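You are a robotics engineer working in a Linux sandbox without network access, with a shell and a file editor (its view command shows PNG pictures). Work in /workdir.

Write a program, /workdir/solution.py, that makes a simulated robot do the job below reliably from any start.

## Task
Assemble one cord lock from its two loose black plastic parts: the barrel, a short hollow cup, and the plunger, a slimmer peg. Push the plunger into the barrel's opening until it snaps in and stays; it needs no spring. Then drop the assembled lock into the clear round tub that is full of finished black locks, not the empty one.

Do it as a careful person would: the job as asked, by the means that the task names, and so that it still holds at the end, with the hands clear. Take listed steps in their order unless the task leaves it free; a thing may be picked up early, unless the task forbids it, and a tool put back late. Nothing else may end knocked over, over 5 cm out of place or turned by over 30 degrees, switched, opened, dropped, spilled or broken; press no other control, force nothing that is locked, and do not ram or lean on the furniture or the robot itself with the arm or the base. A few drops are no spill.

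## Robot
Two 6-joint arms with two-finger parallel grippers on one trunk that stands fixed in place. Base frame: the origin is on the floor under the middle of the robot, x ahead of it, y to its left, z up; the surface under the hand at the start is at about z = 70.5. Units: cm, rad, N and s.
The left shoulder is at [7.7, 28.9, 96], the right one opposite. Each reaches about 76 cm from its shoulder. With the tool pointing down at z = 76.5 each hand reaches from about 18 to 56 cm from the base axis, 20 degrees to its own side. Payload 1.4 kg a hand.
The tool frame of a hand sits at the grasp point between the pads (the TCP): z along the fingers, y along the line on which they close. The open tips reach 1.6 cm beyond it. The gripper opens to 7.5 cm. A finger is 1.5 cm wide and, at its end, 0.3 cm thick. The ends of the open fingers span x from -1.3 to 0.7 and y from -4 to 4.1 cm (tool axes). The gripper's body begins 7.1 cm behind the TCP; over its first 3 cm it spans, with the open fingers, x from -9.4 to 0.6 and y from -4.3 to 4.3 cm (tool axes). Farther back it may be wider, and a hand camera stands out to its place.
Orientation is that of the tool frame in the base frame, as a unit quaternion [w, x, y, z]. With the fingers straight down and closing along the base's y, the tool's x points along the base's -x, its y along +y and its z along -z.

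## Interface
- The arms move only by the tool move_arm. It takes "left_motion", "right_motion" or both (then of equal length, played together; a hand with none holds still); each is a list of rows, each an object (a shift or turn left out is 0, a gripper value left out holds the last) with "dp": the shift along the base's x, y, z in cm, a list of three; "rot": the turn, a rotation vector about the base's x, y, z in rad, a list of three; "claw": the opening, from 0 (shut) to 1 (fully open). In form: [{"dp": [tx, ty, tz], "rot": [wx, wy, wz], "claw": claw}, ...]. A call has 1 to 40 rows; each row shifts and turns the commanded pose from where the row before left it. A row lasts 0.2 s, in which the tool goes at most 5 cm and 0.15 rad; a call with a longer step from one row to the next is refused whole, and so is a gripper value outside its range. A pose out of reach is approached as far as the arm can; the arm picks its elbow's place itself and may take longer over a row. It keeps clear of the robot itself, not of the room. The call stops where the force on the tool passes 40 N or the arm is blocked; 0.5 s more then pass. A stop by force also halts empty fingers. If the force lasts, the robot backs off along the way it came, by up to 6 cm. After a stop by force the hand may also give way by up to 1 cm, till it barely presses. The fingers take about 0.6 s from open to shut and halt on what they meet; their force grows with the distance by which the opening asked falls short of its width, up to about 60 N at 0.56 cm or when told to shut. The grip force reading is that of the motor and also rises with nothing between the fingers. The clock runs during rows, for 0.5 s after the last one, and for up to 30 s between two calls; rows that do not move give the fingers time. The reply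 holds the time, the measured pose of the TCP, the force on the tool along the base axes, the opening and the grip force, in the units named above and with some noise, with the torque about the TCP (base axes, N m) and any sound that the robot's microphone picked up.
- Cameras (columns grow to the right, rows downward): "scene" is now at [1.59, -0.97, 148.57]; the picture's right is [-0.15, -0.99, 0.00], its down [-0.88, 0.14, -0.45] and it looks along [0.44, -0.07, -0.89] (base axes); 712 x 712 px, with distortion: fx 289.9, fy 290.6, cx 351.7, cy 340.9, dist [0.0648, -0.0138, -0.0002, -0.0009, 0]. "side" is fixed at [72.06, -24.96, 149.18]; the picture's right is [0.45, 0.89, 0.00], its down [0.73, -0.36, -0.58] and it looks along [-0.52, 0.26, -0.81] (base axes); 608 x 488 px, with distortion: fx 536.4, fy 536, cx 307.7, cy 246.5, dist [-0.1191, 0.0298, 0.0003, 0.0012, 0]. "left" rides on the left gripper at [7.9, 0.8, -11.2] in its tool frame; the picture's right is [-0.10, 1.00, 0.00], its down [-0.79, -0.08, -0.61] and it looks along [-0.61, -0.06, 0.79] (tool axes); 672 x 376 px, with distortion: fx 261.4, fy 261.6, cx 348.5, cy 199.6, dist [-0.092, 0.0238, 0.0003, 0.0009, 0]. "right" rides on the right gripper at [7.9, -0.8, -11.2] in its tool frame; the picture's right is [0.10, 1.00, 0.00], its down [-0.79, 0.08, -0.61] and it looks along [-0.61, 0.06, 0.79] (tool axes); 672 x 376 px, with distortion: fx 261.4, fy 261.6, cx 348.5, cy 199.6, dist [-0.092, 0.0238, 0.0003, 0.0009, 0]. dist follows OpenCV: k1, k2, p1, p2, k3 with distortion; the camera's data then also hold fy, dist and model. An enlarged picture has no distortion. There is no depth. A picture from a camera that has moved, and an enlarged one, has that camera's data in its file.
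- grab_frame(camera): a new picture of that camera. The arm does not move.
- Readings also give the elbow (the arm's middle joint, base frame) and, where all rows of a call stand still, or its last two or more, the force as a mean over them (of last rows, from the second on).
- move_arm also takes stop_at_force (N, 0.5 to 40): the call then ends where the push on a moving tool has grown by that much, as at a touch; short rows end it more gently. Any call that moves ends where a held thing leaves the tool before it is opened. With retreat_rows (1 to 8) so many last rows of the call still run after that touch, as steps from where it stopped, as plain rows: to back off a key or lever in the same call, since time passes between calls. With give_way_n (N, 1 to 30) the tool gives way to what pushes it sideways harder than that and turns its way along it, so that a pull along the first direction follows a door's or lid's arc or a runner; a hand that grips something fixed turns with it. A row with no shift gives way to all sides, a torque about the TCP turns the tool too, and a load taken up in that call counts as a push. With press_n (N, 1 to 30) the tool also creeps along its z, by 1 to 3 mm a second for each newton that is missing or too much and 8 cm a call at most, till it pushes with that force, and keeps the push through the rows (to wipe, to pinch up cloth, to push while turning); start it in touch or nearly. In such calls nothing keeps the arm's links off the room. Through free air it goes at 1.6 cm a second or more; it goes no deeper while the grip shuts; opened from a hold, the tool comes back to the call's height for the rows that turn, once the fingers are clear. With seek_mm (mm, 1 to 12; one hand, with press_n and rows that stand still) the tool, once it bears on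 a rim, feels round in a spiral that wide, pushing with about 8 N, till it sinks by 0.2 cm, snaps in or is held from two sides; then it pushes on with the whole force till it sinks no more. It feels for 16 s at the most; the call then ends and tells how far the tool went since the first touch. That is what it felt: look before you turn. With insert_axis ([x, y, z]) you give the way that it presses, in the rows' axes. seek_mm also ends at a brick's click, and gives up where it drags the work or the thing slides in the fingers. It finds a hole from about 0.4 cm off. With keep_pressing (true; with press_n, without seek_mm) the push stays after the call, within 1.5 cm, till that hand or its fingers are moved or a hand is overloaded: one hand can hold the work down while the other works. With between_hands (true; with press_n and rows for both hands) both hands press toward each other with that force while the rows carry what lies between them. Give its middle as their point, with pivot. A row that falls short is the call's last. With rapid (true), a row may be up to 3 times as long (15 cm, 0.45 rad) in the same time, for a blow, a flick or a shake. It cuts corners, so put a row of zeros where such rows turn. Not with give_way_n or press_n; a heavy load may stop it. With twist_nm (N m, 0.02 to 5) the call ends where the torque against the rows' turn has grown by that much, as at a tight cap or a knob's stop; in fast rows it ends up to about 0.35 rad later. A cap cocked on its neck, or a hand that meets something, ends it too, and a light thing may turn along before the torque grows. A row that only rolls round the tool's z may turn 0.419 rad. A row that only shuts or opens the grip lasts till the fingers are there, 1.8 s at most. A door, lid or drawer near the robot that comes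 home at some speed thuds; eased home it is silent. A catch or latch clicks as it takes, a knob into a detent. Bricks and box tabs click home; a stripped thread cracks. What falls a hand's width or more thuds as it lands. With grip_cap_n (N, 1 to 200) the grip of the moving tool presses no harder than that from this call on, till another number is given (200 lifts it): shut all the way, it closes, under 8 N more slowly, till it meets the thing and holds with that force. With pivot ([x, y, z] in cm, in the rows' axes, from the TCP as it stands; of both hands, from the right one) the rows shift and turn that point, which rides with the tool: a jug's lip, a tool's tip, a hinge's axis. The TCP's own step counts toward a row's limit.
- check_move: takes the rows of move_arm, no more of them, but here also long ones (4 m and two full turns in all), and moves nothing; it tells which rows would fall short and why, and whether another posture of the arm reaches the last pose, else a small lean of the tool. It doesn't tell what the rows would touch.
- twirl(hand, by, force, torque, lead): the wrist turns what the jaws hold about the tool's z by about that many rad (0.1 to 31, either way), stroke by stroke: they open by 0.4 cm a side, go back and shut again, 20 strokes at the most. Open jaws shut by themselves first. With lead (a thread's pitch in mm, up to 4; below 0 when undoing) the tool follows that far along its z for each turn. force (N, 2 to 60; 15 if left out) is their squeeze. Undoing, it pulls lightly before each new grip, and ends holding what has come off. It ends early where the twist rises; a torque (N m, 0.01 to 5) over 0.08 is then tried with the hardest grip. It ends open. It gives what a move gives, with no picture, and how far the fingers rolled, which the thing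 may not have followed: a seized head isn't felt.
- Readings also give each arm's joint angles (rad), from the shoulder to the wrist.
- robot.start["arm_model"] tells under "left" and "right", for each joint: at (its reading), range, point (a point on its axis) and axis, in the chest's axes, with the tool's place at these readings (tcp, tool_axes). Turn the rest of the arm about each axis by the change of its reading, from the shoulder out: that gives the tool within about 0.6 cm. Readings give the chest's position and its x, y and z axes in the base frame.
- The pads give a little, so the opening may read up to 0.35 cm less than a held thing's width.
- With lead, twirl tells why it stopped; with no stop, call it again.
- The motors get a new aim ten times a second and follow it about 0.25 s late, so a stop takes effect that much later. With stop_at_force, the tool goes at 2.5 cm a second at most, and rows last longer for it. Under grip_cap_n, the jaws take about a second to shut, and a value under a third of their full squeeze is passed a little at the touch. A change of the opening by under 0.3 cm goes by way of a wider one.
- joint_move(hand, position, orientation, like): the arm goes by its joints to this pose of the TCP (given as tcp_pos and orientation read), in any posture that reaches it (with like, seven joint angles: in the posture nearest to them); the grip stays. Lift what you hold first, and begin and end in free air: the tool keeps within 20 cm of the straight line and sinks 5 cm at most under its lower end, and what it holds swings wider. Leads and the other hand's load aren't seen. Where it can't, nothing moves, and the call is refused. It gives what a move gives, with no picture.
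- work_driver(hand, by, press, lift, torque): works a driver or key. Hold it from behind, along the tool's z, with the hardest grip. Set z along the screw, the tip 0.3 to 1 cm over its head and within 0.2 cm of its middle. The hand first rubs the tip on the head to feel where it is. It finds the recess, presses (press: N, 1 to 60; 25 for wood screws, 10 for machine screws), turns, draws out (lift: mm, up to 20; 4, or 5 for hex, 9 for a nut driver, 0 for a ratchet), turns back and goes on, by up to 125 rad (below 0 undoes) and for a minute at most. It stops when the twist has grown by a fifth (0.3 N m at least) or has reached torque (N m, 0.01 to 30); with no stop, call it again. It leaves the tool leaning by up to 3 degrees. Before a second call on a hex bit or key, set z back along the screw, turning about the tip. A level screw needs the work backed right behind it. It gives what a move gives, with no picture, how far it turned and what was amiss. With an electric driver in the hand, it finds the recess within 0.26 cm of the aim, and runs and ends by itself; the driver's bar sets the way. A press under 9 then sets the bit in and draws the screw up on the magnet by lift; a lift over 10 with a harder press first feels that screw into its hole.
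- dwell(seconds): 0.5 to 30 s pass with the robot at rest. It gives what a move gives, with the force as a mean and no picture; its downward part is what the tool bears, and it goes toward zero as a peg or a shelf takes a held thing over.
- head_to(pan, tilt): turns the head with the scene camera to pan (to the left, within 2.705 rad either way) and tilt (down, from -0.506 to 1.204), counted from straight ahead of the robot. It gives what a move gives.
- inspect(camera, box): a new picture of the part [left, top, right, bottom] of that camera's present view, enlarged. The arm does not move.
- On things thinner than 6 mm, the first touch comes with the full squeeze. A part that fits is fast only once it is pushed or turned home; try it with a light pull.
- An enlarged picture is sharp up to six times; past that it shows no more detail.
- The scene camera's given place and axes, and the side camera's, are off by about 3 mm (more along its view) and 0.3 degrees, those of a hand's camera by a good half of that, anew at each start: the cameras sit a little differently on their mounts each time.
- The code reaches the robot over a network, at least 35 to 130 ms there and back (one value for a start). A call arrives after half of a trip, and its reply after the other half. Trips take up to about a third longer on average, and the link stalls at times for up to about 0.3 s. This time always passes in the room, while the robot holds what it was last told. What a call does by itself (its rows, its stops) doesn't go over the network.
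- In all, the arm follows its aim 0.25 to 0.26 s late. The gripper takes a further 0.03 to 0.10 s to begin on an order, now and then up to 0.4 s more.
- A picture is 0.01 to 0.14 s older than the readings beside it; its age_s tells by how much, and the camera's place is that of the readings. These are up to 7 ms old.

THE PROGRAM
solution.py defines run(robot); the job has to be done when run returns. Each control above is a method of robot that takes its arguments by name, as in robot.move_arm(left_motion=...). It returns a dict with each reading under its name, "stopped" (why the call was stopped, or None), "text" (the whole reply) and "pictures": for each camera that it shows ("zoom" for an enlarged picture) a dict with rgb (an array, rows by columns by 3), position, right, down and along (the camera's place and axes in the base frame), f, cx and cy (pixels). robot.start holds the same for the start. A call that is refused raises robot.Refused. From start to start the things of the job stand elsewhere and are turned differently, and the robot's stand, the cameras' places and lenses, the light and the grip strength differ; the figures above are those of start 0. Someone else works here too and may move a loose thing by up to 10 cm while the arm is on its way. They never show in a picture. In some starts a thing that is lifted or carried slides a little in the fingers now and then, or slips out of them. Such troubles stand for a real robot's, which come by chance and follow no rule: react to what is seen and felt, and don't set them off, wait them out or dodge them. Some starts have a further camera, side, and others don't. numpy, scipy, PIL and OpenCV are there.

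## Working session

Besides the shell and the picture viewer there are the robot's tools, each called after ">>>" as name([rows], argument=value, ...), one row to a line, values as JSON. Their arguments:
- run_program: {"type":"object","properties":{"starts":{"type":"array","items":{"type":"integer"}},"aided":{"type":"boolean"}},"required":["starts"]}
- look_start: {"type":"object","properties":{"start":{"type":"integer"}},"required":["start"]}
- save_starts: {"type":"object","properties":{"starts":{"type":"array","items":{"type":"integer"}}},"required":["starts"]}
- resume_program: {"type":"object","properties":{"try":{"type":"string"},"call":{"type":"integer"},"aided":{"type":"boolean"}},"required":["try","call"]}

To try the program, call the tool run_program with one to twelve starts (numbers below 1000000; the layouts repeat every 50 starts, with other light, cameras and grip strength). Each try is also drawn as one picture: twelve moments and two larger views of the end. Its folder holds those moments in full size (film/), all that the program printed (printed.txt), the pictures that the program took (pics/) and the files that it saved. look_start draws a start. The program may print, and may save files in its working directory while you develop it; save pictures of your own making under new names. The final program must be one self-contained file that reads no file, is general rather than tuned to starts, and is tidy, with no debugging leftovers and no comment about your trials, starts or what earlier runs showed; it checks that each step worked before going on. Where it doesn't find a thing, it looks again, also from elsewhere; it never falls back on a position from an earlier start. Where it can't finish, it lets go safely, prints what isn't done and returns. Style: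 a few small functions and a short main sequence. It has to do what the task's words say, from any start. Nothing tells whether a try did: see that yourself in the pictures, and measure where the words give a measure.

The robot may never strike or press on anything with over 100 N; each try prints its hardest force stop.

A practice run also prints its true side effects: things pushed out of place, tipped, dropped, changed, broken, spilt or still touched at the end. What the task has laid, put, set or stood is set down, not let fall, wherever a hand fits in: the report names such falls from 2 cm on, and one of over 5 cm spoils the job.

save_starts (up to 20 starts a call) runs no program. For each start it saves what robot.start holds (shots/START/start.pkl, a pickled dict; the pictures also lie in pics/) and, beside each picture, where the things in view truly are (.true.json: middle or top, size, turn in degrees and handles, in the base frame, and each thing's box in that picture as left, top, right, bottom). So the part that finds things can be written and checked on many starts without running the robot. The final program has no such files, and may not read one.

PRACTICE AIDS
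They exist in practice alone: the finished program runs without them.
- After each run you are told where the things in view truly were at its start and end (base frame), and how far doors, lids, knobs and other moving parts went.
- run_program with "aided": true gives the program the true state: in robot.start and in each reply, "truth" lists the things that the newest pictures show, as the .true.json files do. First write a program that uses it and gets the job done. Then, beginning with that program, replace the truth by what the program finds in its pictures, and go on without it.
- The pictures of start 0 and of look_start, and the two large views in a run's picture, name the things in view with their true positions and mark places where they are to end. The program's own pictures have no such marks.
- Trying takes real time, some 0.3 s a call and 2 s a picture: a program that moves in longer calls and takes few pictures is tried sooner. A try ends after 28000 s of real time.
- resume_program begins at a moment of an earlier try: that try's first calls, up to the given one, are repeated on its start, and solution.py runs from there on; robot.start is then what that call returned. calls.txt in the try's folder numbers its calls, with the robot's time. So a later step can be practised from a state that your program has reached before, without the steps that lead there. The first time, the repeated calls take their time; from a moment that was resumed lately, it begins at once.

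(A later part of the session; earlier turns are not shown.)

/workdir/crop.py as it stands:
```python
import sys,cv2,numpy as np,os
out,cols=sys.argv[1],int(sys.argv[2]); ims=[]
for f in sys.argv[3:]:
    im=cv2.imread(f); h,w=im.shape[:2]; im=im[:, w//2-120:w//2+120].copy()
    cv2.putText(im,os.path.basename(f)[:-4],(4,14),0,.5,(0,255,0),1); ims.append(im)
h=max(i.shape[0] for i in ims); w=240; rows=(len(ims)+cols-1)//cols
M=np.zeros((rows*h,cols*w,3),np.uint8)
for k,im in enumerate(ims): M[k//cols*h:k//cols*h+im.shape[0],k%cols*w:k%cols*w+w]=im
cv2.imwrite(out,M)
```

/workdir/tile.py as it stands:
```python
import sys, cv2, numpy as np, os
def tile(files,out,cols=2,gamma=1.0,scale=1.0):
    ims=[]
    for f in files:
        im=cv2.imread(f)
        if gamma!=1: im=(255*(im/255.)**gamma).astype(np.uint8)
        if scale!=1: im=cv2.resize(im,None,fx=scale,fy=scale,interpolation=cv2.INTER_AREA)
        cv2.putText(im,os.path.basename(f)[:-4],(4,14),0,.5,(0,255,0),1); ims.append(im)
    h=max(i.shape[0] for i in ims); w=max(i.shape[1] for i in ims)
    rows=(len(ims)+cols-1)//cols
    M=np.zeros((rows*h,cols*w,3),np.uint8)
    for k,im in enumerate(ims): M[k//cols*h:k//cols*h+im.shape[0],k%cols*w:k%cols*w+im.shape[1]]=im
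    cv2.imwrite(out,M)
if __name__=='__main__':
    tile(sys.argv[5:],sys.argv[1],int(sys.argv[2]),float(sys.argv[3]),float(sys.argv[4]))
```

>>> run_program(starts=[0,2,3,5,6,7,8,9,12,13,14,15])

```text
start 0: the program ran to its end; ended at 82 s after 85 calls; force stops 0; side effects: none; picture: runs/023_start0/film.png
truly, at the start (base frame, cm): lock barrel middle [37.7, 8.3, 71.2], turned -54.0 degrees; tub of cord locks middle [35.5, -17.6, 73.8], turned -137.0 degrees; lock plunger middle [54.5, 0.0, 71.2], turned -90.0 degrees; empty clear tub middle [56.2, -15.5, 73.8], turned -90.0 degrees; bag of springs middle [35.4, -40.2, 71.7]
truly, at the end (base frame, cm): lock barrel middle [35.9, -16.6, 75.4], turned -78.0 degrees; tub of cord locks middle [35.5, -17.6, 73.8], turned -137.0 degrees; bag of springs middle [35.4, -40.2, 71.7]; tally count key middle [40.6, -62.7, 72.6], slid to -0.0 (shut 0.0, open 0.2); tally counter middle [42.0, -63.5, 71.5], turned -90.0 degrees; lock plunger middle [35.8, -16.5, 76.3], turned -116.0 degrees; kitchen scale tare button middle [56.9, -39.0, 72.4], slid to -0.0 (shut 0.0, open 0.2)
truly, parts that move: tally count key slides from 0 (shut) to 2 (open) mm: -0 at the start, -0 to -0 on the way, -0 at the end; tally reset key slides from 0 (shut) to 2 (open) mm: -0 at the start, -0 to -0 on the way, -0 at the end; kitchen scale tare button slides from 0 (shut) to 2 (open) mm: -0 at the start, -0 to -0 on the way, -0 at the end; lock spring coils slides from 0 (shut) to 7 (open) mm: 0 at the start, 0 to 0 on the way, 0 at the end
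DONE

start 2: the program ran to its end; ended at 86 s after 77 calls; force stops 0; side effects: none; picture: runs/023_start2/film.png
truly, at the start (base frame, cm): lock barrel middle [43.3, 19.8, 71.2], turned -150.0 degrees; tub of cord locks middle [40.0, -8.5, 73.8], turned -97.0 degrees; bag of springs middle [45.4, -35.2, 71.7]; empty clear tub middle [66.2, -10.5, 73.8], turned -90.0 degrees; lock plunger middle [64.5, 5.0, 71.2], turned -90.0 degrees
truly, at the end (base frame, cm): lock barrel middle [38.1, -6.5, 74.9], turned -167.0 degrees; tub of cord locks middle [40.0, -8.5, 73.8], turned -97.0 degrees; bag of springs middle [45.4, -35.2, 71.7]; tally count key middle [50.6, -57.7, 72.6], slid to -0.0 (shut 0.0, open 0.2); tally counter middle [52.0, -58.5, 71.5], turned -90.0 degrees
truly, parts that move: tally count key slides from 0 (shut) to 2 (open) mm: -0 at the start, -0 to -0 on the way, -0 at the end; tally reset key slides from 0 (shut) to 2 (open) mm: -0 at the start, -0 to -0 on the way, -0 at the end; kitchen scale tare button slides from 0 (shut) to 2 (open) mm: -0 at the start, -0 to -0 on the way, -0 at the end; lock spring coils slides from 0 (shut) to 7 (open) mm: 0 at the start, 0 to 0 on the way, 0 at the end
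SETBACK the plunger does not stand where it was seen 14.3
DONE

start 3: the program ran to its end; ended at 187 s after 205 calls; force stops 0; side effects: plunger tipped; plunger is still touched; picture: runs/023_start3/film.png
truly, at the start (base frame, cm): lock barrel middle [58.0, 4.7, 71.2], turned 105.0 degrees; tub of cord locks middle [47.7, -18.1, 73.8], turned 145.0 degrees; bag of springs middle [45.4, -40.2, 71.7]
truly, at the end (base frame, cm): lock barrel middle [56.2, 7.6, 71.2], turned 106.0 degrees; tub of cord locks middle [47.7, -18.1, 73.8], turned 145.0 degrees; lock plunger middle [20.0, 51.1, 93.7], turned -18.0 degrees; bag of springs middle [45.4, -40.2, 71.7]; tally count key middle [50.6, -62.7, 72.6], slid to -0.0 (shut 0.0, open 0.2); tally counter middle [52.0, -63.5, 71.5], turned -90.0 degrees
truly, parts that move: tally count key slides from 0 (shut) to 2 (open) mm: -0 at the start, -0 to -0 on the way, -0 at the end; kitchen scale tare button slides from 0 (shut) to 2 (open) mm: -0 at the start, -0 to -0 on the way, -0 at the end; lock spring coils slides from 0 (shut) to 7 (open) mm: 0 at the start, 0 to 0 on the way, 0 at the end
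SETBACK the plunger does not stand where it was seen 15.4
MISS 0
SETBACK the part has turned in the fingers 123.1
SETBACK the part has turned in the fingers 152.4
SETBACK the part has turned in the fingers 181.2

start 5: the program ran to its end; ended at 67 s after 62 calls; force stops 0; side effects: none; picture: runs/023_start5/film.png
truly, at the start (base frame, cm): lock barrel middle [47.0, 4.2, 71.2], turned -146.0 degrees; tub of cord locks middle [31.4, -17.3, 73.8], turned 167.0 degrees; empty clear tub middle [56.2, -20.5, 73.8], turned -90.0 degrees; bag of springs middle [35.4, -45.2, 71.7]; lock plunger middle [54.5, -5.0, 71.2], turned -90.0 degrees; kitchen scale tare button middle [56.9, -44.0, 72.4], slid to -0.0 (shut 0.0, open 0.2); kitchen scale middle [65.5, -38.5, 71.4], turned -90.0 degrees
truly, at the end (base frame, cm): lock barrel middle [41.1, -36.6, 71.4], turned -177.0 degrees; tub of cord locks middle [31.4, -17.3, 73.8], turned 167.0 degrees; bag of springs middle [35.4, -45.2, 71.7]; lock plunger middle [41.4, -35.9, 71.2], turned 157.0 degrees; tally count key middle [40.6, -67.7, 72.6], slid to -0.0 (shut 0.0, open 0.2); tally counter middle [42.0, -68.5, 71.5], turned -90.0 degrees; kitchen scale tare button middle [56.9, -44.0, 72.4], slid to -0.0 (shut 0.0, open 0.2)
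truly, parts that move: kitchen scale tare button slides from 0 (shut) to 2 (open) mm: -0 at the start, -0 to -0 on the way, -0 at the end; tally count key slides from 0 (shut) to 2 (open) mm: -0 at the start, -0 to -0 on the way, -0 at the end; lock spring coils slides from 0 (shut) to 7 (open) mm: 0 at the start, 0 to 0 on the way, 0 at the end
DONE

start 6: the program ran to its end; ended at 117 s after 118 calls; force stops 0; side effects: none; picture: runs/023_start6/film.png
truly, at the start (base frame, cm): lock barrel middle [52.2, 9.8, 71.2], turned 107.0 degrees; tub of cord locks middle [45.5, -18.9, 73.8], turned 124.0 degrees; bag of springs middle [45.4, -40.2, 71.7]; empty clear tub middle [66.2, -15.5, 73.8], turned -90.0 degrees; lock plunger middle [64.5, 0.0, 71.2], turned -90.0 degrees; kitchen scale tare button middle [66.9, -39.0, 72.4], slid to -0.0 (shut 0.0, open 0.2)
truly, at the end (base frame, cm): lock barrel middle [45.9, -19.8, 74.8], turned 126.0 degrees; tub of cord locks middle [45.5, -18.9, 73.8], turned 124.0 degrees; bag of springs middle [45.4, -40.2, 71.7]; tally count key middle [50.6, -62.7, 72.6], slid to -0.0 (shut 0.0, open 0.2); tally counter middle [52.0, -63.5, 71.5], turned -90.0 degrees
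truly, parts that move: kitchen scale tare button slides from 0 (shut) to 2 (open) mm: -0 at the start, -0 to -0 on the way, -0 at the end; tally count key slides from 0 (shut) to 2 (open) mm: -0 at the start, -0 to -0 on the way, -0 at the end; tally reset key slides from 0 (shut) to 2 (open) mm: -0 at the start, -0 to -0 on the way, -0 at the end; lock spring coils slides from 0 (shut) to 7 (open) mm: 0 at the start, 0 to 0 on the way, 0 at the end
SETBACK the plunger does not stand where it was seen 14.5
DONE

start 7: the program ran to its end; ended at 126 s after 96 calls; force stops 0; side effects: plunger is still touched; picture: runs/023_start7/film.png
truly, at the start (base frame, cm): lock barrel middle [46.5, 16.9, 71.2], turned -141.0 degrees; tub of cord locks middle [38.7, -21.6, 73.8], turned 93.0 degrees; empty clear tub middle [61.2, -20.5, 73.8], turned -90.0 degrees; bag of springs middle [40.4, -45.2, 71.7]; lock plunger middle [59.5, -5.0, 71.2], turned -90.0 degrees; kitchen scale tare button middle [61.9, -44.0, 72.4], slid to -0.0 (shut 0.0, open 0.2)
truly, at the end (base frame, cm): lock barrel middle [19.6, 51.3, 92.9], turned -72.0 degrees; tub of cord locks middle [38.9, -25.1, 73.8], turned 99.0 degrees; lock plunger middle [19.9, 51.7, 93.6], turned -11.0 degrees; bag of springs middle [40.4, -45.2, 71.7]; tally count key middle [45.6, -67.7, 72.6], slid to -0.0 (shut 0.0, open 0.2); tally counter middle [47.0, -68.5, 71.5], turned -90.0 degrees
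truly, parts that move: kitchen scale tare button slides from 0 (shut) to 2 (open) mm: -0 at the start, -0 to -0 on the way, -0 at the end; tally count key slides from 0 (shut) to 2 (open) mm: -0 at the start, -0 to -0 on the way, -0 at the end; tally reset key slides from 0 (shut) to 2 (open) mm: -0 at the start, -0 to -0 on the way, -0 at the end; lock spring coils slides from 0 (shut) to 7 (open) mm: 0 at the start, 0 to 0 on the way, 0 at the end
SETBACK the plunger does not stand where it was seen 14.8
SETBACK the fingers do not come to rest at the plunger's head 52.8
SETBACK the barrel does not stand where it was seen 89.2
SETBACK the tub is not under the hand 119.8

start 8: the program ran to its end; ended at 275 s after 252 calls; force stops 0; side effects: none; picture: runs/023_start8/film.png
truly, at the start (base frame, cm): lock barrel middle [55.1, 14.3, 71.2], turned -124.0 degrees; tub of cord locks middle [39.1, -15.5, 73.8], turned -92.0 degrees; bag of springs middle [45.4, -40.2, 71.7]; empty clear tub middle [66.2, -15.5, 73.8], turned -90.0 degrees; lock plunger middle [64.5, 0.0, 71.2], turned -90.0 degrees
truly, at the end (base frame, cm): lock barrel middle [38.8, -14.5, 75.2], turned -169.0 degrees; tub of cord locks middle [39.1, -15.5, 73.8], turned -92.0 degrees; bag of springs middle [45.4, -40.2, 71.7]; tally count key middle [50.6, -62.7, 72.6], slid to -0.0 (shut 0.0, open 0.2); tally counter middle [52.0, -63.5, 71.5], turned -90.0 degrees; lock plunger middle [38.7, -14.7, 76.1], turned -117.0 degrees
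truly, parts that move: tally count key slides from 0 (shut) to 2 (open) mm: -0 at the start, -0 to -0 on the way, -0 at the end; tally reset key slides from 0 (shut) to 2 (open) mm: -0 at the start, -0 to -0 on the way, -0 at the end; kitchen scale tare button slides from 0 (shut) to 2 (open) mm: -0 at the start, -0 to -0 on the way, -0 at the end; lock spring coils slides from 0 (shut) to 7 (open) mm: 0 at the start, 0 to 0 on the way, 0 at the end
SETBACK the plunger does not stand where it was seen 14.6
MISS 0
SETBACK the part has turned in the fingers 110.6
MISS 0
MISS 0
DONE

start 9: the program crashed; ended at 97 s after 79 calls; force stops 0; side effects: plunger is still touched; lock tub is still touched; picture: runs/023_start9/film.png
truly, at the start (base frame, cm): lock barrel middle [36.0, 9.6, 71.2], turned -129.0 degrees; tub of cord locks middle [38.6, -12.1, 73.8], turned 90.0 degrees; empty clear tub middle [61.2, -20.5, 73.8], turned -90.0 degrees; lock plunger middle [59.5, -5.0, 71.2], turned -90.0 degrees; bag of springs middle [40.4, -45.2, 71.7]
truly, at the end (base frame, cm): lock barrel middle [35.6, 9.8, 71.3], turned -127.0 degrees; tub of cord locks middle [40.6, -12.6, 73.6], turned 76.0 degrees; lock plunger middle [44.8, -11.3, 74.7], turned -128.0 degrees; empty clear tub middle [61.2, -20.5, 73.8], turned -90.0 degrees; bag of springs middle [40.4, -45.2, 71.7]; kitchen scale tare button middle [61.9, -44.0, 72.4], slid to -0.0 (shut 0.0, open 0.2); kitchen scale middle [70.5, -38.5, 71.4], turned -90.0 degrees; tally count key middle [45.6, -67.7, 72.6], slid to -0.0 (shut 0.0, open 0.2); tally counter middle [47.0, -68.5, 71.5], turned -90.0 degrees
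truly, parts that move: tally count key slides from 0 (shut) to 2 (open) mm: -0 at the start, -0 to -0 on the way, -0 at the end; tally reset key slides from 0 (shut) to 2 (open) mm: -0 at the start, -0 to -0 on the way, -0 at the end; kitchen scale tare button slides from 0 (shut) to 2 (open) mm: -0 at the start, -0 to -0 on the way, -0 at the end; lock spring coils slides from 0 (shut) to 7 (open) mm: 0 at the start, 0 to 0 on the way, 0 at the end
SETBACK the plunger does not stand where it was seen 15.7
SETBACK the barrel does not stand where it was seen 52.3
SETBACK the part has turned in the fingers 86.7
Traceback (most recent call last):
  File "solution.py", line 693, in run
    assemble(arm, wide[0], tilt, tubs)
    ~~~~~~~~^^^^^^^^^^^^^^^^^^^^^^^^^^
  File "solution.py", line 643, in assemble
    barrel = sight_barrel(arm, barrel, slack=3, zoom=3)[0]
             ~~~~~~~~~~~~^^^^^^^^^^^^^^^^^^^^^^^^^^^^^^
  File "solution.py", line 542, in sight_barrel
    return measure(view.without(arm.held.placed(*view.tool)), [barrel], slack), view
           ~~~~~~~^^^^^^^^^^^^^^^^^^^^^^^^^^^^^^^^^^^^^^^^^^^^^^^^^^^^^^^^^^^^
  File "solution.py", line 238, in measure
    fits = [fit(view, start, sway) for guess in guesses for start in matches(view, guess, slack)]
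                                                                     ~~~~~~~^^^^^^^^^^^^^^^^^^^^
  File "solution.py", line 224, in matches
    light = cv2.resize(light, None, fx=shrink, fy=shrink, interpolation=cv2.INTER_AREA)
cv2.error: OpenCV(4.12.0) /io/opencv/modules/imgproc/src/resize.cpp:4211: error: (-215:Assertion failed) inv_scale_x > 0 in function 'resize'

start 12: the program crashed; ended at 59 s after 42 calls; force stops 0; side effects: lock tub was pushed out of place; plunger is still touched; lock tub is still touched; picture: runs/023_start12/film.png
truly, at the start (base frame, cm): lock barrel middle [34.3, 6.9, 71.2], turned -176.0 degrees; tub of cord locks middle [35.0, -11.9, 73.8], turned -75.0 degrees; bag of springs middle [40.4, -40.2, 71.7]; empty clear tub middle [61.2, -15.5, 73.8], turned -90.0 degrees; lock plunger middle [59.5, 0.0, 71.2], turned -90.0 degrees; kitchen scale tare button middle [61.9, -39.0, 72.4], slid to -0.0 (shut 0.0, open 0.2)
truly, at the end (base frame, cm): lock barrel middle [34.3, 6.9, 71.2], turned -176.0 degrees; tub of cord locks middle [38.8, -15.7, 73.8], turned -79.0 degrees; lock plunger middle [42.9, -17.7, 72.0], turned -140.0 degrees; empty clear tub middle [61.2, -15.5, 73.8], turned -90.0 degrees; bag of springs middle [40.4, -40.2, 71.7]; kitchen scale tare button middle [61.9, -39.0, 72.4], slid to -0.0 (shut 0.0, open 0.2); kitchen scale middle [70.5, -33.5, 71.4], turned -90.0 degrees; tally count key middle [45.6, -62.7, 72.6], slid to -0.0 (shut 0.0, open 0.2); tally counter middle [47.0, -63.5, 71.5], turned -90.0 degrees
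truly, parts that move: kitchen scale tare button slides from 0 (shut) to 2 (open) mm: -0 at the start, -0 to -0 on the way, -0 at the end; tally count key slides from 0 (shut) to 2 (open) mm: -0 at the start, -0 to -0 on the way, -0 at the end; tally reset key slides from 0 (shut) to 2 (open) mm: -0 at the start, -0 to -0 on the way, -0 at the end; lock spring coils slides from 0 (shut) to 7 (open) mm: 0 at the start, 0 to 0 on the way, 0 at the end
SETBACK the plunger does not stand where it was seen 14.6
SETBACK the barrel does not stand where it was seen 49.3
Traceback (most recent call last):
  File "solution.py", line 693, in run
    assemble(arm, wide[0], tilt, tubs)
    ~~~~~~~~^^^^^^^^^^^^^^^^^^^^^^^^^^
  File "solution.py", line 643, in assemble
    barrel = sight_barrel(arm, barrel, slack=3, zoom=3)[0]
             ~~~~~~~~~~~~^^^^^^^^^^^^^^^^^^^^^^^^^^^^^^
  File "solution.py", line 542, in sight_barrel
    return measure(view.without(arm.held.placed(*view.tool)), [barrel], slack), view
           ~~~~~~~^^^^^^^^^^^^^^^^^^^^^^^^^^^^^^^^^^^^^^^^^^^^^^^^^^^^^^^^^^^^
  File "solution.py", line 238, in measure
    fits = [fit(view, start, sway) for guess in guesses for start in matches(view, guess, slack)]
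                                                                     ~~~~~~~^^^^^^^^^^^^^^^^^^^^
  File "solution.py", line 224, in matches
    light = cv2.resize(light, None, fx=shrink, fy=shrink, interpolation=cv2.INTER_AREA)
cv2.error: OpenCV(4.12.0) /io/opencv/modules/imgproc/src/resize.cpp:4211: error: (-215:Assertion failed) inv_scale_x > 0 in function 'resize'

start 13: the program ran to its end; ended at 94 s after 95 calls; force stops 0; side effects: none; picture: runs/023_start13/film.png
truly, at the start (base frame, cm): lock barrel middle [53.2, 26.4, 71.2], turned 99.0 degrees; tub of cord locks middle [39.7, -10.4, 73.8], turned -114.0 degrees; bag of springs middle [40.4, -35.2, 71.7]; empty clear tub middle [61.2, -10.5, 73.8], turned -90.0 degrees; lock plunger middle [59.5, 5.0, 71.2], turned -90.0 degrees
truly, at the end (base frame, cm): lock barrel middle [39.6, -9.6, 75.5], turned 33.0 degrees; tub of cord locks middle [39.7, -10.4, 73.8], turned -114.0 degrees; bag of springs middle [40.4, -35.2, 71.7]; tally count key middle [45.6, -57.7, 72.6], slid to -0.0 (shut 0.0, open 0.2); tally counter middle [47.0, -58.5, 71.5], turned -90.0 degrees
truly, parts that move: tally count key slides from 0 (shut) to 2 (open) mm: -0 at the start, -0 to -0 on the way, -0 at the end; tally reset key slides from 0 (shut) to 2 (open) mm: -0 at the start, -0 to -0 on the way, -0 at the end; kitchen scale tare button slides from 0 (shut) to 2 (open) mm: -0 at the start, -0 to -0 on the way, -0 at the end; lock spring coils slides from 0 (shut) to 7 (open) mm: 0 at the start, 0 to 0 on the way, 0 at the end
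MISS 0
DONE

start 14: the program ran to its end; ended at 109 s after 121 calls; force stops 0; side effects: none; picture: runs/023_start14/film.png
truly, at the start (base frame, cm): lock barrel middle [55.9, 10.3, 71.2], turned -125.0 degrees; tub of cord locks middle [36.8, -11.6, 73.8], turned 121.0 degrees; bag of springs middle [35.4, -35.2, 71.7]; empty clear tub middle [56.2, -10.5, 73.8], turned -90.0 degrees; lock plunger middle [54.5, 5.0, 71.2], turned -90.0 degrees; kitchen scale tare button middle [56.9, -34.0, 72.4], slid to -0.0 (shut 0.0, open 0.2)
truly, at the end (base frame, cm): lock barrel middle [36.2, -10.1, 74.9], turned -172.0 degrees; tub of cord locks middle [36.8, -11.6, 73.8], turned 121.0 degrees; tally count key middle [40.6, -57.7, 72.6], slid to -0.0 (shut 0.0, open 0.2); bag of springs middle [35.4, -35.2, 71.7]; tally reset key middle [41.8, -59.9, 72.6], slid to -0.0 (shut 0.0, open 0.2); tally counter middle [42.0, -58.5, 71.5], turned -90.0 degrees; press counter reset key middle [63.5, -59.2, 85.5], slid to -0.0 (shut 0.0, open 0.2)
truly, parts that move: kitchen scale tare button slides from 0 (shut) to 2 (open) mm: -0 at the start, -0 to -0 on the way, -0 at the end; tally count key slides from 0 (shut) to 2 (open) mm: -0 at the start, -0 to -0 on the way, -0 at the end; tally reset key slides from 0 (shut) to 2 (open) mm: -0 at the start, -0 to -0 on the way, -0 at the end; press counter reset key slides from 0 (shut) to 2 (open) mm: -0 at the start, -0 to -0 on the way, -0 at the end; lock spring coils slides from 0 (shut) to 7 (open) mm: 0 at the start, 0 to 0 on the way, 0 at the end
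MISS 0
DONE

start 15: the program ran to its end; ended at 149 s after 150 calls; force stops 0; side effects: plunger is still touched; picture: runs/023_start15/film.png
truly, at the start (base frame, cm): lock barrel middle [55.2, 2.4, 71.2], turned -102.0 degrees; tub of cord locks middle [46.2, -16.1, 73.8], turned 86.0 degrees; bag of springs middle [40.4, -40.2, 71.7]; empty clear tub middle [61.2, -15.5, 73.8], turned -90.0 degrees; lock plunger middle [59.5, 0.0, 71.2], turned -90.0 degrees; kitchen scale tare button middle [61.9, -39.0, 72.4], slid to -0.0 (shut 0.0, open 0.2)
truly, at the end (base frame, cm): lock barrel middle [51.1, 5.8, 71.2], turned -107.0 degrees; tub of cord locks middle [46.2, -16.1, 73.8], turned 86.0 degrees; lock plunger middle [20.7, 50.3, 94.1], turned -17.0 degrees; bag of springs middle [40.4, -40.2, 71.7]; tally count key middle [45.6, -62.7, 72.6], slid to -0.0 (shut 0.0, open 0.2); tally counter middle [47.0, -63.5, 71.5], turned -90.0 degrees
truly, parts that move: kitchen scale tare button slides from 0 (shut) to 2 (open) mm: -0 at the start, -0 to -0 on the way, -0 at the end; tally count key slides from 0 (shut) to 2 (open) mm: -0 at the start, -0 to -0 on the way, -0 at the end; tally reset key slides from 0 (shut) to 2 (open) mm: -0 at the start, -0 to -0 on the way, -0 at the end; lock spring coils slides from 0 (shut) to 7 (open) mm: 0 at the start, 0 to 0 on the way, 0 at the end
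SETBACK the plunger does not stand where it was seen 13.9
SETBACK the plunger has gone from under the fingers 37.2
SETBACK the barrel does not stand where it was seen 74.8
MISS 0
SETBACK the part has turned in the fingers 143.1
```

```bash
cd /workdir; for s in 2 5 6 7 9 12 15; do echo == $s; grep -E '^(spot|SETB|tubs|tip| m[123] )' runs/023_start$s/log.txt | cut -c1-110 | head -22; done; python3 tile.py v/a.png 3 1 .7 runs/023_start{2,3,6,7,8,9}/d001*
```

```text
== 2
tip [ 0.11  0.02 -0.07] 0.0013113713359564697
spot [43.05 20.4  71.25] core -1.50 flank -1.44 around -0.04
spot [64.2   5.55 71.25] core -1.30 flank -0.50 around 0.02
spot [32.4   0.75 71.25] core -1.41 flank -1.01 around -0.77
 m1 0.00 []
SETBACK the plunger does not stand where it was seen 14.3
spot [43.05 20.4  71.25] core -1.52 flank -1.44 around -0.04
spot [64.2   5.55 71.25] core -1.29 flank -0.49 around 0.03
spot [32.4   0.75 71.25] core -1.40 flank -1.01 around -0.75
spot [ 65.7  -30.    71.25] core -1.40 flank -1.20 around -1.03
 m2 1.00 plunger [64.91  4.61 69.93] [ 0.5 -0.3 57.3] []
 m3 0.97 plunger [65.09  4.73 70.13] [ 0.6  0.  57.3] []
tubs again [array([39.75, -8.1 , 77.1 ])] [39.75 -8.1  77.1 ]
== 5
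tip [-0.09 -0.04  0.06] 0.011298421383571833
spot [46.8   4.5  71.25] core -1.57 flank -1.44 around -0.07
spot [54.15 -4.65 71.25] core -1.34 flank -0.42 around 0.00
spot [ 76.35 -38.55  71.25] core -1.50 flank -1.31 around -1.03
spot [24.   29.55 71.25] core -1.39 flank -0.93 around -0.86
spot [23.1  -5.25 71.25] core -1.27 flank -1.08 around -0.91
 m1 1.00 plunger [55.07 -5.23 69.84] [ 0.1 -0.6 57.3] []
 m2 0.91 plunger [55.05 -5.36 70.14] [-0.4 -1.  57.3] []
 m3 0.87 plunger [55.08 -5.44 70.22] [-0.5 -0.8 57.3] []
tubs again [array([ 31.05, -17.1 ,  77.1 ])] [ 31.2 -17.1  77.1]
== 6
tip [ 0.27 -0.09 -0.11] 0.0010173555651864785
spot [53.1   9.6  71.25] core -1.57 flank -1.42 around -0.05
spot [65.25 -0.15 71.25] core -1.31 flank -0.38 around 0.04
spot [33.75 -3.75 71.25] core -1.37 flank -1.05 around -0.75
spot [ 48.9  -39.45  71.25] core -0.82 flank -0.63 around -0.39
spot [ 44.55 -38.25  71.25] core -0.84 flank -0.59 around -0.42
 m1 0.00 []
SETBACK the plunger does not stand where it was seen 14.5
spot [53.1   9.6  71.25] core -1.58 flank -1.42 around -0.05
spot [65.4  -0.3  71.25] core -1.27 flank -0.48 around 0.04
spot [33.75 -3.75 71.25] core -1.41 flank -1.06 around -0.77
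spot [ 44.55 -38.25  71.25] core -0.88 flank -0.59 around -0.43
spot [ 44.55 -42.    71.25] core -0.88 flank -0.59 around -0.47
spot [ 44.55 -40.35  71.25] core -0.88 flank -0.59 around -0.47
 m2 1.00 plunger [64.69 -0.03 69.24] [ 0.5 -0.7 57.3] []
 m3 0.87 plunger [64.66  0.1  69.48] [ 1.9 -1.5 57.2] []
tubs again [array([ 46.35, -19.2 ,  77.1 ])] [ 46.35 -19.2   77.1 ]
== 7
tip [ 0.46  0.22 -0.19] 0.013596268253077665
spot [46.05 16.8  71.25] core -1.56 flank -1.41 around -0.05
spot [58.95 -4.95 71.25] core -1.38 flank -0.42 around 0.02
spot [27.75 -6.45 71.25] core -1.37 flank -1.04 around -0.70
spot [ 81.6  -38.7   71.25] core -1.43 flank -1.21 around -0.84
spot [ 81.6  -41.7   71.25] core -1.44 flank -1.28 around -0.99
spot [28.5  31.65 71.25] core -1.31 flank -0.87 around -0.78
 m1 0.00 []
SETBACK the plunger does not stand where it was seen 14.8
spot [46.2  16.8  71.25] core -1.54 flank -1.45 around -0.06
spot [58.95 -4.95 71.25] core -1.36 flank -0.42 around 0.02
spot [27.75 -6.45 71.25] core -1.38 flank -1.04 around -0.70
spot [ 81.6  -38.55  71.25] core -1.43 flank -1.22 around -0.85
spot [ 81.6  -41.7   71.25] core -1.46 flank -1.30 around -1.01
 m2 1.00 plunger [59.68 -5.6  70.63] [ 0.   0.1 57.3] []
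 m3 0.99 plunger [59.43 -5.41 70.72] [-0.4  0.8 57.3] [0.04]
SETBACK the fingers do not come to rest at the plunger's head 52.8
spot [46.2  16.8  71.25] core -1.56 flank -1.45 around -0.06
spot [58.8  -4.8  71.25] core -1.32 flank -0.39 around 0.02
spot [27.75 -6.3  71.25] core -1.36 flank -1.17 around -0.73
spot [ 81.6  -38.7   71.25] core -1.46 flank -1.22 around -0.82
spot [ 81.6  -41.7   71.25] core -1.45 flank -1.29 around -0.99
== 9
tip [ 0.03 -0.12  0.04] 0.006977793546714774
spot [35.55  9.75 71.25] core -1.56 flank -1.47 around -0.04
spot [58.8  -4.8  71.25] core -1.50 flank -0.40 around 0.02
spot [27.6  -6.3  71.25] core -1.45 flank -1.04 around -0.76
spot [ 81.45 -38.55  71.25] core -1.45 flank -1.30 around -0.92
 m1 0.00 []
SETBACK the plunger does not stand where it was seen 15.7
spot [35.55  9.75 71.25] core -1.56 flank -1.48 around -0.04
spot [58.8  -4.8  71.25] core -1.50 flank -0.40 around 0.03
spot [27.6  -6.15 71.25] core -1.44 flank -1.17 around -0.73
spot [ 81.45 -38.55  71.25] core -1.45 flank -1.29 around -0.91
spot [28.5  31.95 71.25] core -1.22 flank -0.85 around -0.76
 m2 1.00 plunger [59.85 -5.84 70.57] [ 1.   1.2 57.3] []
 m3 0.94 plunger [59.69 -5.59 70.63] [ 0.6  2.4 57.2] []
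SETBACK the barrel does not stand where it was seen 52.3
spot [35.4   9.75 71.25] core -1.55 flank -1.46 around -0.04
spot [27.6  -6.15 71.25] core -1.44 flank -1.17 around -0.73
spot [ 81.45 -38.55  71.25] core -1.46 flank -1.30 around -0.92
spot [28.5  31.95 71.25] core -1.23 flank -0.84 around -0.76
SETBACK the part has turned in the fingers 86.7
spot [35.1   9.9  71.25] core -1.50 flank -1.46 around -0.05
spot [27.6  -6.3  71.25] core -1.44 flank -1.06 around -0.76
== 12
tip [ 0.24 -0.06 -0.22] 0.005947818284959605
spot [34.35  6.6  71.25] core -1.57 flank -1.42 around -0.04
spot [59.25 -0.3  71.25] core -1.40 flank -0.47 around 0.01
spot [28.05 -3.6  71.25] core -1.41 flank -1.05 around -0.72
spot [ 81.6  -33.45  71.25] core -1.48 flank -1.28 around -0.93
spot [ 81.6  -35.1   71.25] core -1.55 flank -1.20 around -1.10
 m1 0.00 []
SETBACK the plunger does not stand where it was seen 14.6
spot [34.35  6.6  71.25] core -1.57 flank -1.42 around -0.04
spot [59.1  -0.3  71.25] core -1.44 flank -0.38 around 0.01
spot [28.05 -3.6  71.25] core -1.41 flank -1.05 around -0.72
spot [ 81.6  -33.75  71.25] core -1.49 flank -1.25 around -0.94
 m2 0.98 plunger [59.82 -0.77 70.8 ] [-1.7 -1.5 57.3] []
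 m3 0.94 plunger [59.65 -0.87 70.79] [-2.1 -1.6 57.2] []
SETBACK the barrel does not stand where it was seen 49.3
spot [34.35  6.6  71.25] core -1.56 flank -1.42 around -0.04
spot [48.9  42.6  71.25] core -0.90 flank -0.64 around -0.16
spot [28.05 -3.6  71.25] core -1.38 flank -1.05 around -0.72
spot [ 81.6  -33.75  71.25] core -1.51 flank -1.25 around -0.93
== 15
tip [ 0.31 -0.03 -0.4 ] 0.010508632809466928
spot [54.75  2.25 71.25] core -1.59 flank -1.40 around -0.04
spot [59.1  -0.15 71.25] core -1.37 flank -0.52 around 0.02
spot [27.6  -3.6  71.25] core -1.48 flank -1.08 around -0.75
spot [ 81.75 -33.9   71.25] core -1.50 flank -1.26 around -1.01
 m1 0.00 []
SETBACK the plunger does not stand where it was seen 13.9
spot [54.75  2.25 71.25] core -1.60 flank -1.40 around -0.04
spot [59.1  -0.3  71.25] core -1.37 flank -0.53 around 0.01
spot [27.6  -3.6  71.25] core -1.48 flank -1.08 around -0.75
spot [ 81.75 -33.9   71.25] core -1.49 flank -1.25 around -1.00
 m2 0.99 plunger [59.49 -0.85 70.98] [-0.2  0.5 57.3] [0.49]
 m3 0.90 plunger [60.27 -1.6  71.03] [-0.7  2.4 57.2] []
SETBACK the plunger has gone from under the fingers 37.2
spot [54.75  2.25 71.25] core -1.60 flank -1.39 around -0.04
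spot [60.3  -1.35 71.25] core -1.38 flank -0.53 around 0.03
spot [27.6  -3.6  71.25] core -1.47 flank -1.08 around -0.74
spot [ 81.75 -33.9   71.25] core -1.49 flank -1.26 around -1.00
SETBACK the barrel does not stand where it was seen 74.8
spot [51.9   4.95 71.25] core -1.55 flank -1.46 around -0.04
spot [27.6  -3.6  71.25] core -1.48 flank -1.08 around -0.75
spot [ 81.75 -33.9   71.25] core -1.49 flank -1.26 around -1.00
```

View /workdir/v/a.png

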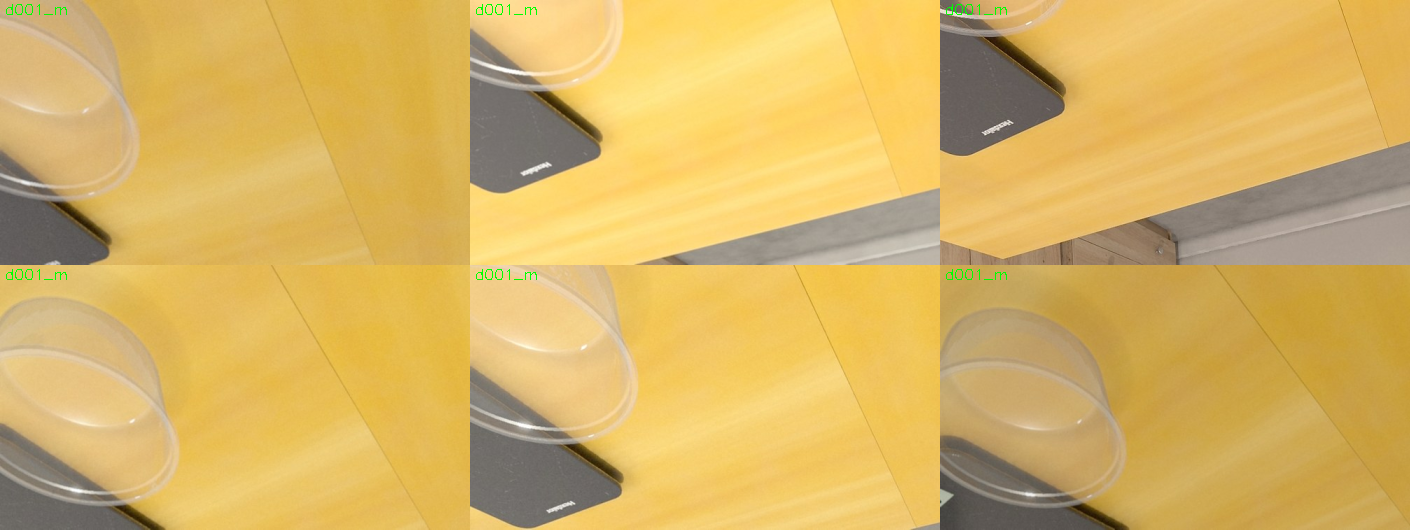

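```bash
cd /workdir; head -22 runs/023_start2/calls.txt | cut -c1-260; ls runs/023_start2/pics | head -30 | tr '\n' ' '; for f in runs/023_start2/pics/0{0,1}*_zoom.json; do echo; echo $f; cat $f; done; tail -12 runs/023_start5/calls.txt | cut -c1-200
```

```text
1 3.2 s move_arm
2 4.3 s head_to
3 6.5 s move_arm
4 6.5 s inspect
5 9.1 s move_arm
6 9.2 s grab_frame
7 9.3 s inspect
8 14.3 s move_arm
9 14.4 s inspect
10 15.2 s move_arm
11 19.2 s move_arm
12 19.2 s grab_frame
13 19.3 s inspect
14 25.9 s move_arm
15 26.0 s inspect
16 27.3 s move_arm
17 28.6 s move_arm
18 30.2 s move_arm
19 30.3 s inspect
20 31.7 s move_arm
21 33.2 s move_arm
22 33.3 s inspect
000_left.json 000_left.png 000_right.json 000_right.png 000_scene.json 000_scene.png 000_side.json 000_side.png 005_zoom.json 005_zoom.png 007_scene.json 007_scene.png 008_zoom.json 008_zoom.png 011_zoom.json 011_zoom.png 014_scene.json 014_scene.png 015_zoom.json 015_zoom.png 018_zoom.json 018_zoom.png 022_zoom.json 022_zoom.png 026_zoom.json 026_zoom.png 029_zoom.json 029_zoom.png 033_zoom.json 033_zoom.png 
runs/023_start2/pics/005_zoom.json
{"position": [26.09, 38.92, 96.25], "right": [0.0931, 0.9952, 0.0279], "down": [0.6446, -0.0816, 0.7602], "along": [0.7589, -0.0528, -0.6491], "f": 894.2, "cx": 343.8, "cy": 316.3, "age_s": 0.018}
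runs/023_start2/pics/008_zoom.json
{"position": [2.04, -0.0, 148.93], "right": [-0.0012, -1.0, 0.0], "down": [-0.8677, 0.0011, -0.4971], "along": [0.4971, -0.0006, -0.8677], "f": 809.7, "cx": 373.2, "cy": 363.4, "age_s": 0.024}
runs/023_start2/pics/011_zoom.json
{"position": [48.07, 13.71, 102.33], "right": [0.4019, 0.9146, 0.0463], "down": [0.247, -0.1569, 0.9562], "along": [0.8818, -0.3729, -0.2889], "f": 708.4, "cx": 404.2, "cy": 580.4, "age_s": 0.025}
runs/023_start2/pics/015_zoom.json
{"position": [2.04, -0.01, 148.93], "right": [-0.0012, -1.0, 0.0], "down": [-0.8677, 0.001, -0.4971], "along": [0.4971, -0.0006, -0.8677], "f": 809.7, "cx": 373.2, "cy": 363.4, "age_s": 0.048}
runs/023_start2/pics/018_zoom.json
{"position": [48.28, 13.55, 80.84], "right": [0.4047, 0.9133, 0.047], "down": [0.2207, -0.1474, 0.9642], "along": [0.8874, -0.3798, -0.2612], "f": 754.8, "cx": 391.3, "cy": 371.7, "age_s": 0.023}51 53.4 s inspect
52 56.8 s move_arm
53 56.8 s grab_frame
54 56.9 s inspect
55 58.9 s move_arm
56 59.0 s inspect
57 60.5 s move_arm
58 60.6 s inspect
59 62.4 s move_arm
60 66.9 s move_arm
61 67.0 s grab_frame
62 67.0 s inspect
```

View /workdir/runs/023_start5/film.png

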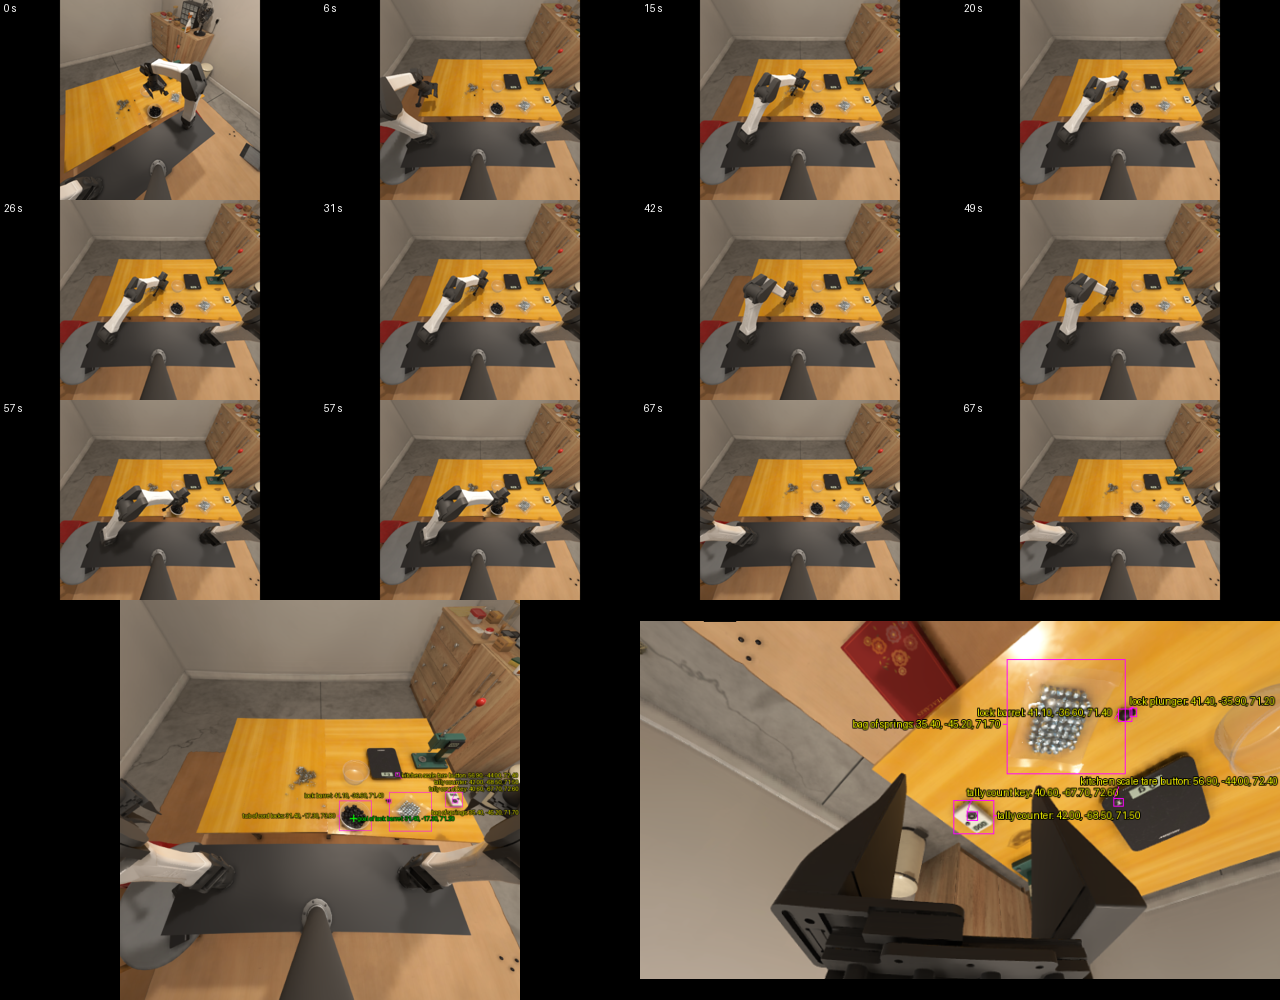

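```bash
cd /workdir; python3 crop.py v/a.png 6 $(ls runs/023_start5/d*.jpg | tail -4) $(ls runs/023_start7/d*.jpg | tail -2) $(ls runs/023_start3/d*.jpg | tail -6) $(ls runs/023_start15/d*.jpg | tail -6); for s in 3 15; do echo == $s; grep -v '^spot' runs/023_start$s/log.txt | grep -E '^(depth|pre|MISS|SET|lean|entry)' | cut -c1-110 | awk '/^entry/{n++; last=$0; next} {if(n) print n, last; n=0; print}'; done
```

```text
== 3
SETBACK the plunger does not stand where it was seen 15.4
lean 0.2
13 entry ahead 0.466 radial 0.047 side 0.010 calls 53 [ 1.58 -0.01  2.07]
depth 0.340 far -0.065 aside -0.005 share 1.00 angle 5.8 [-0.02 -0.    0.03]
depth -0.654 far 0.361 aside -0.137 share 1.00 angle 0.9 [ 0.01  0.   -0.03]
depth 0.006 far -0.333 aside -0.134 share 1.00 angle 0.9 [ 0.02  0.01 -0.03]
MISS 0
lean 0.18477346353450108
6 entry ahead 0.296 radial 0.029 side 0.022 calls 90 [ 1.58 -0.01  2.08]
depth 0.342 far -0.076 aside -0.006 share 1.00 angle 3.4 [-0.01 -0.    0.02]
depth 0.075 far -0.040 aside -0.007 share 1.00 angle 0.6 [ 0.02  0.   -0.03]
depth 0.288 far -0.072 aside 0.004 share 1.00 angle 0.2 [ 0.  0. -0.]
SETBACK the part has turned in the fingers 123.1
lean 0.16254610310819295
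2 entry ahead 0.161 radial -0.053 side 0.032 calls 110 [ 1.59 -0.02  2.06]
depth 0.416 far -0.069 aside -0.007 share 1.00 angle 5.2 [-0.   -0.    0.01]
depth 0.027 far -0.035 aside 0.011 share 1.00 angle 1.6 [ 0.01  0.   -0.01]
depth 0.418 far -0.092 aside 0.005 share 1.00 angle 0.4 [-0.01 -0.    0.02]
SETBACK the part has turned in the fingers 152.4
lean 0.17028820863963767
4 entry ahead 0.208 radial 0.008 side 0.002 calls 131 [ 1.6  -0.02  2.05]
depth 0.399 far -0.060 aside -0.004 share 1.00 angle 4.1 [-0.01 -0.    0.02]
depth 0.121 far -0.134 aside -0.026 share 1.00 angle 1.0 [ 0.02  0.   -0.02]
depth 0.512 far -0.125 aside 0.000 share 1.00 angle 0.0 [ 0.01 -0.   -0.02]
SETBACK the part has turned in the fingers 181.2
== 15
SETBACK the plunger does not stand where it was seen 13.9
SETBACK the plunger has gone from under the fingers 37.2
SETBACK the barrel does not stand where it was seen 74.8
lean 0.2
10 entry ahead 0.471 radial 0.017 side -0.020 calls 65 [ 1.39 -0.04  1.91]
depth 0.407 far 0.037 aside 0.004 share 0.85 angle 3.4 [-0.03 -0.    0.05]
depth -0.684 far 0.399 aside -0.054 share 1.00 angle 1.4 [ 0.02  0.   -0.03]
depth -0.393 far 0.089 aside -0.018 share 1.00 angle 0.5 [-0.01 -0.    0.02]
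MISS 0
lean 0.2
6 entry ahead 0.091 radial -0.064 side -0.027 calls 90 [ 1.42 -0.04  1.86]
depth 0.353 far -0.118 aside -0.002 share 1.00 angle 7.7 [-0.04 -0.    0.07]
depth -0.018 far 0.014 aside -0.052 share 1.00 angle 0.5 [-0.01 -0.    0.02]
depth 0.173 far -0.057 aside -0.008 share 1.00 angle 0.3 [-0.04 -0.01  0.07]
SETBACK the part has turned in the fingers 143.1
```

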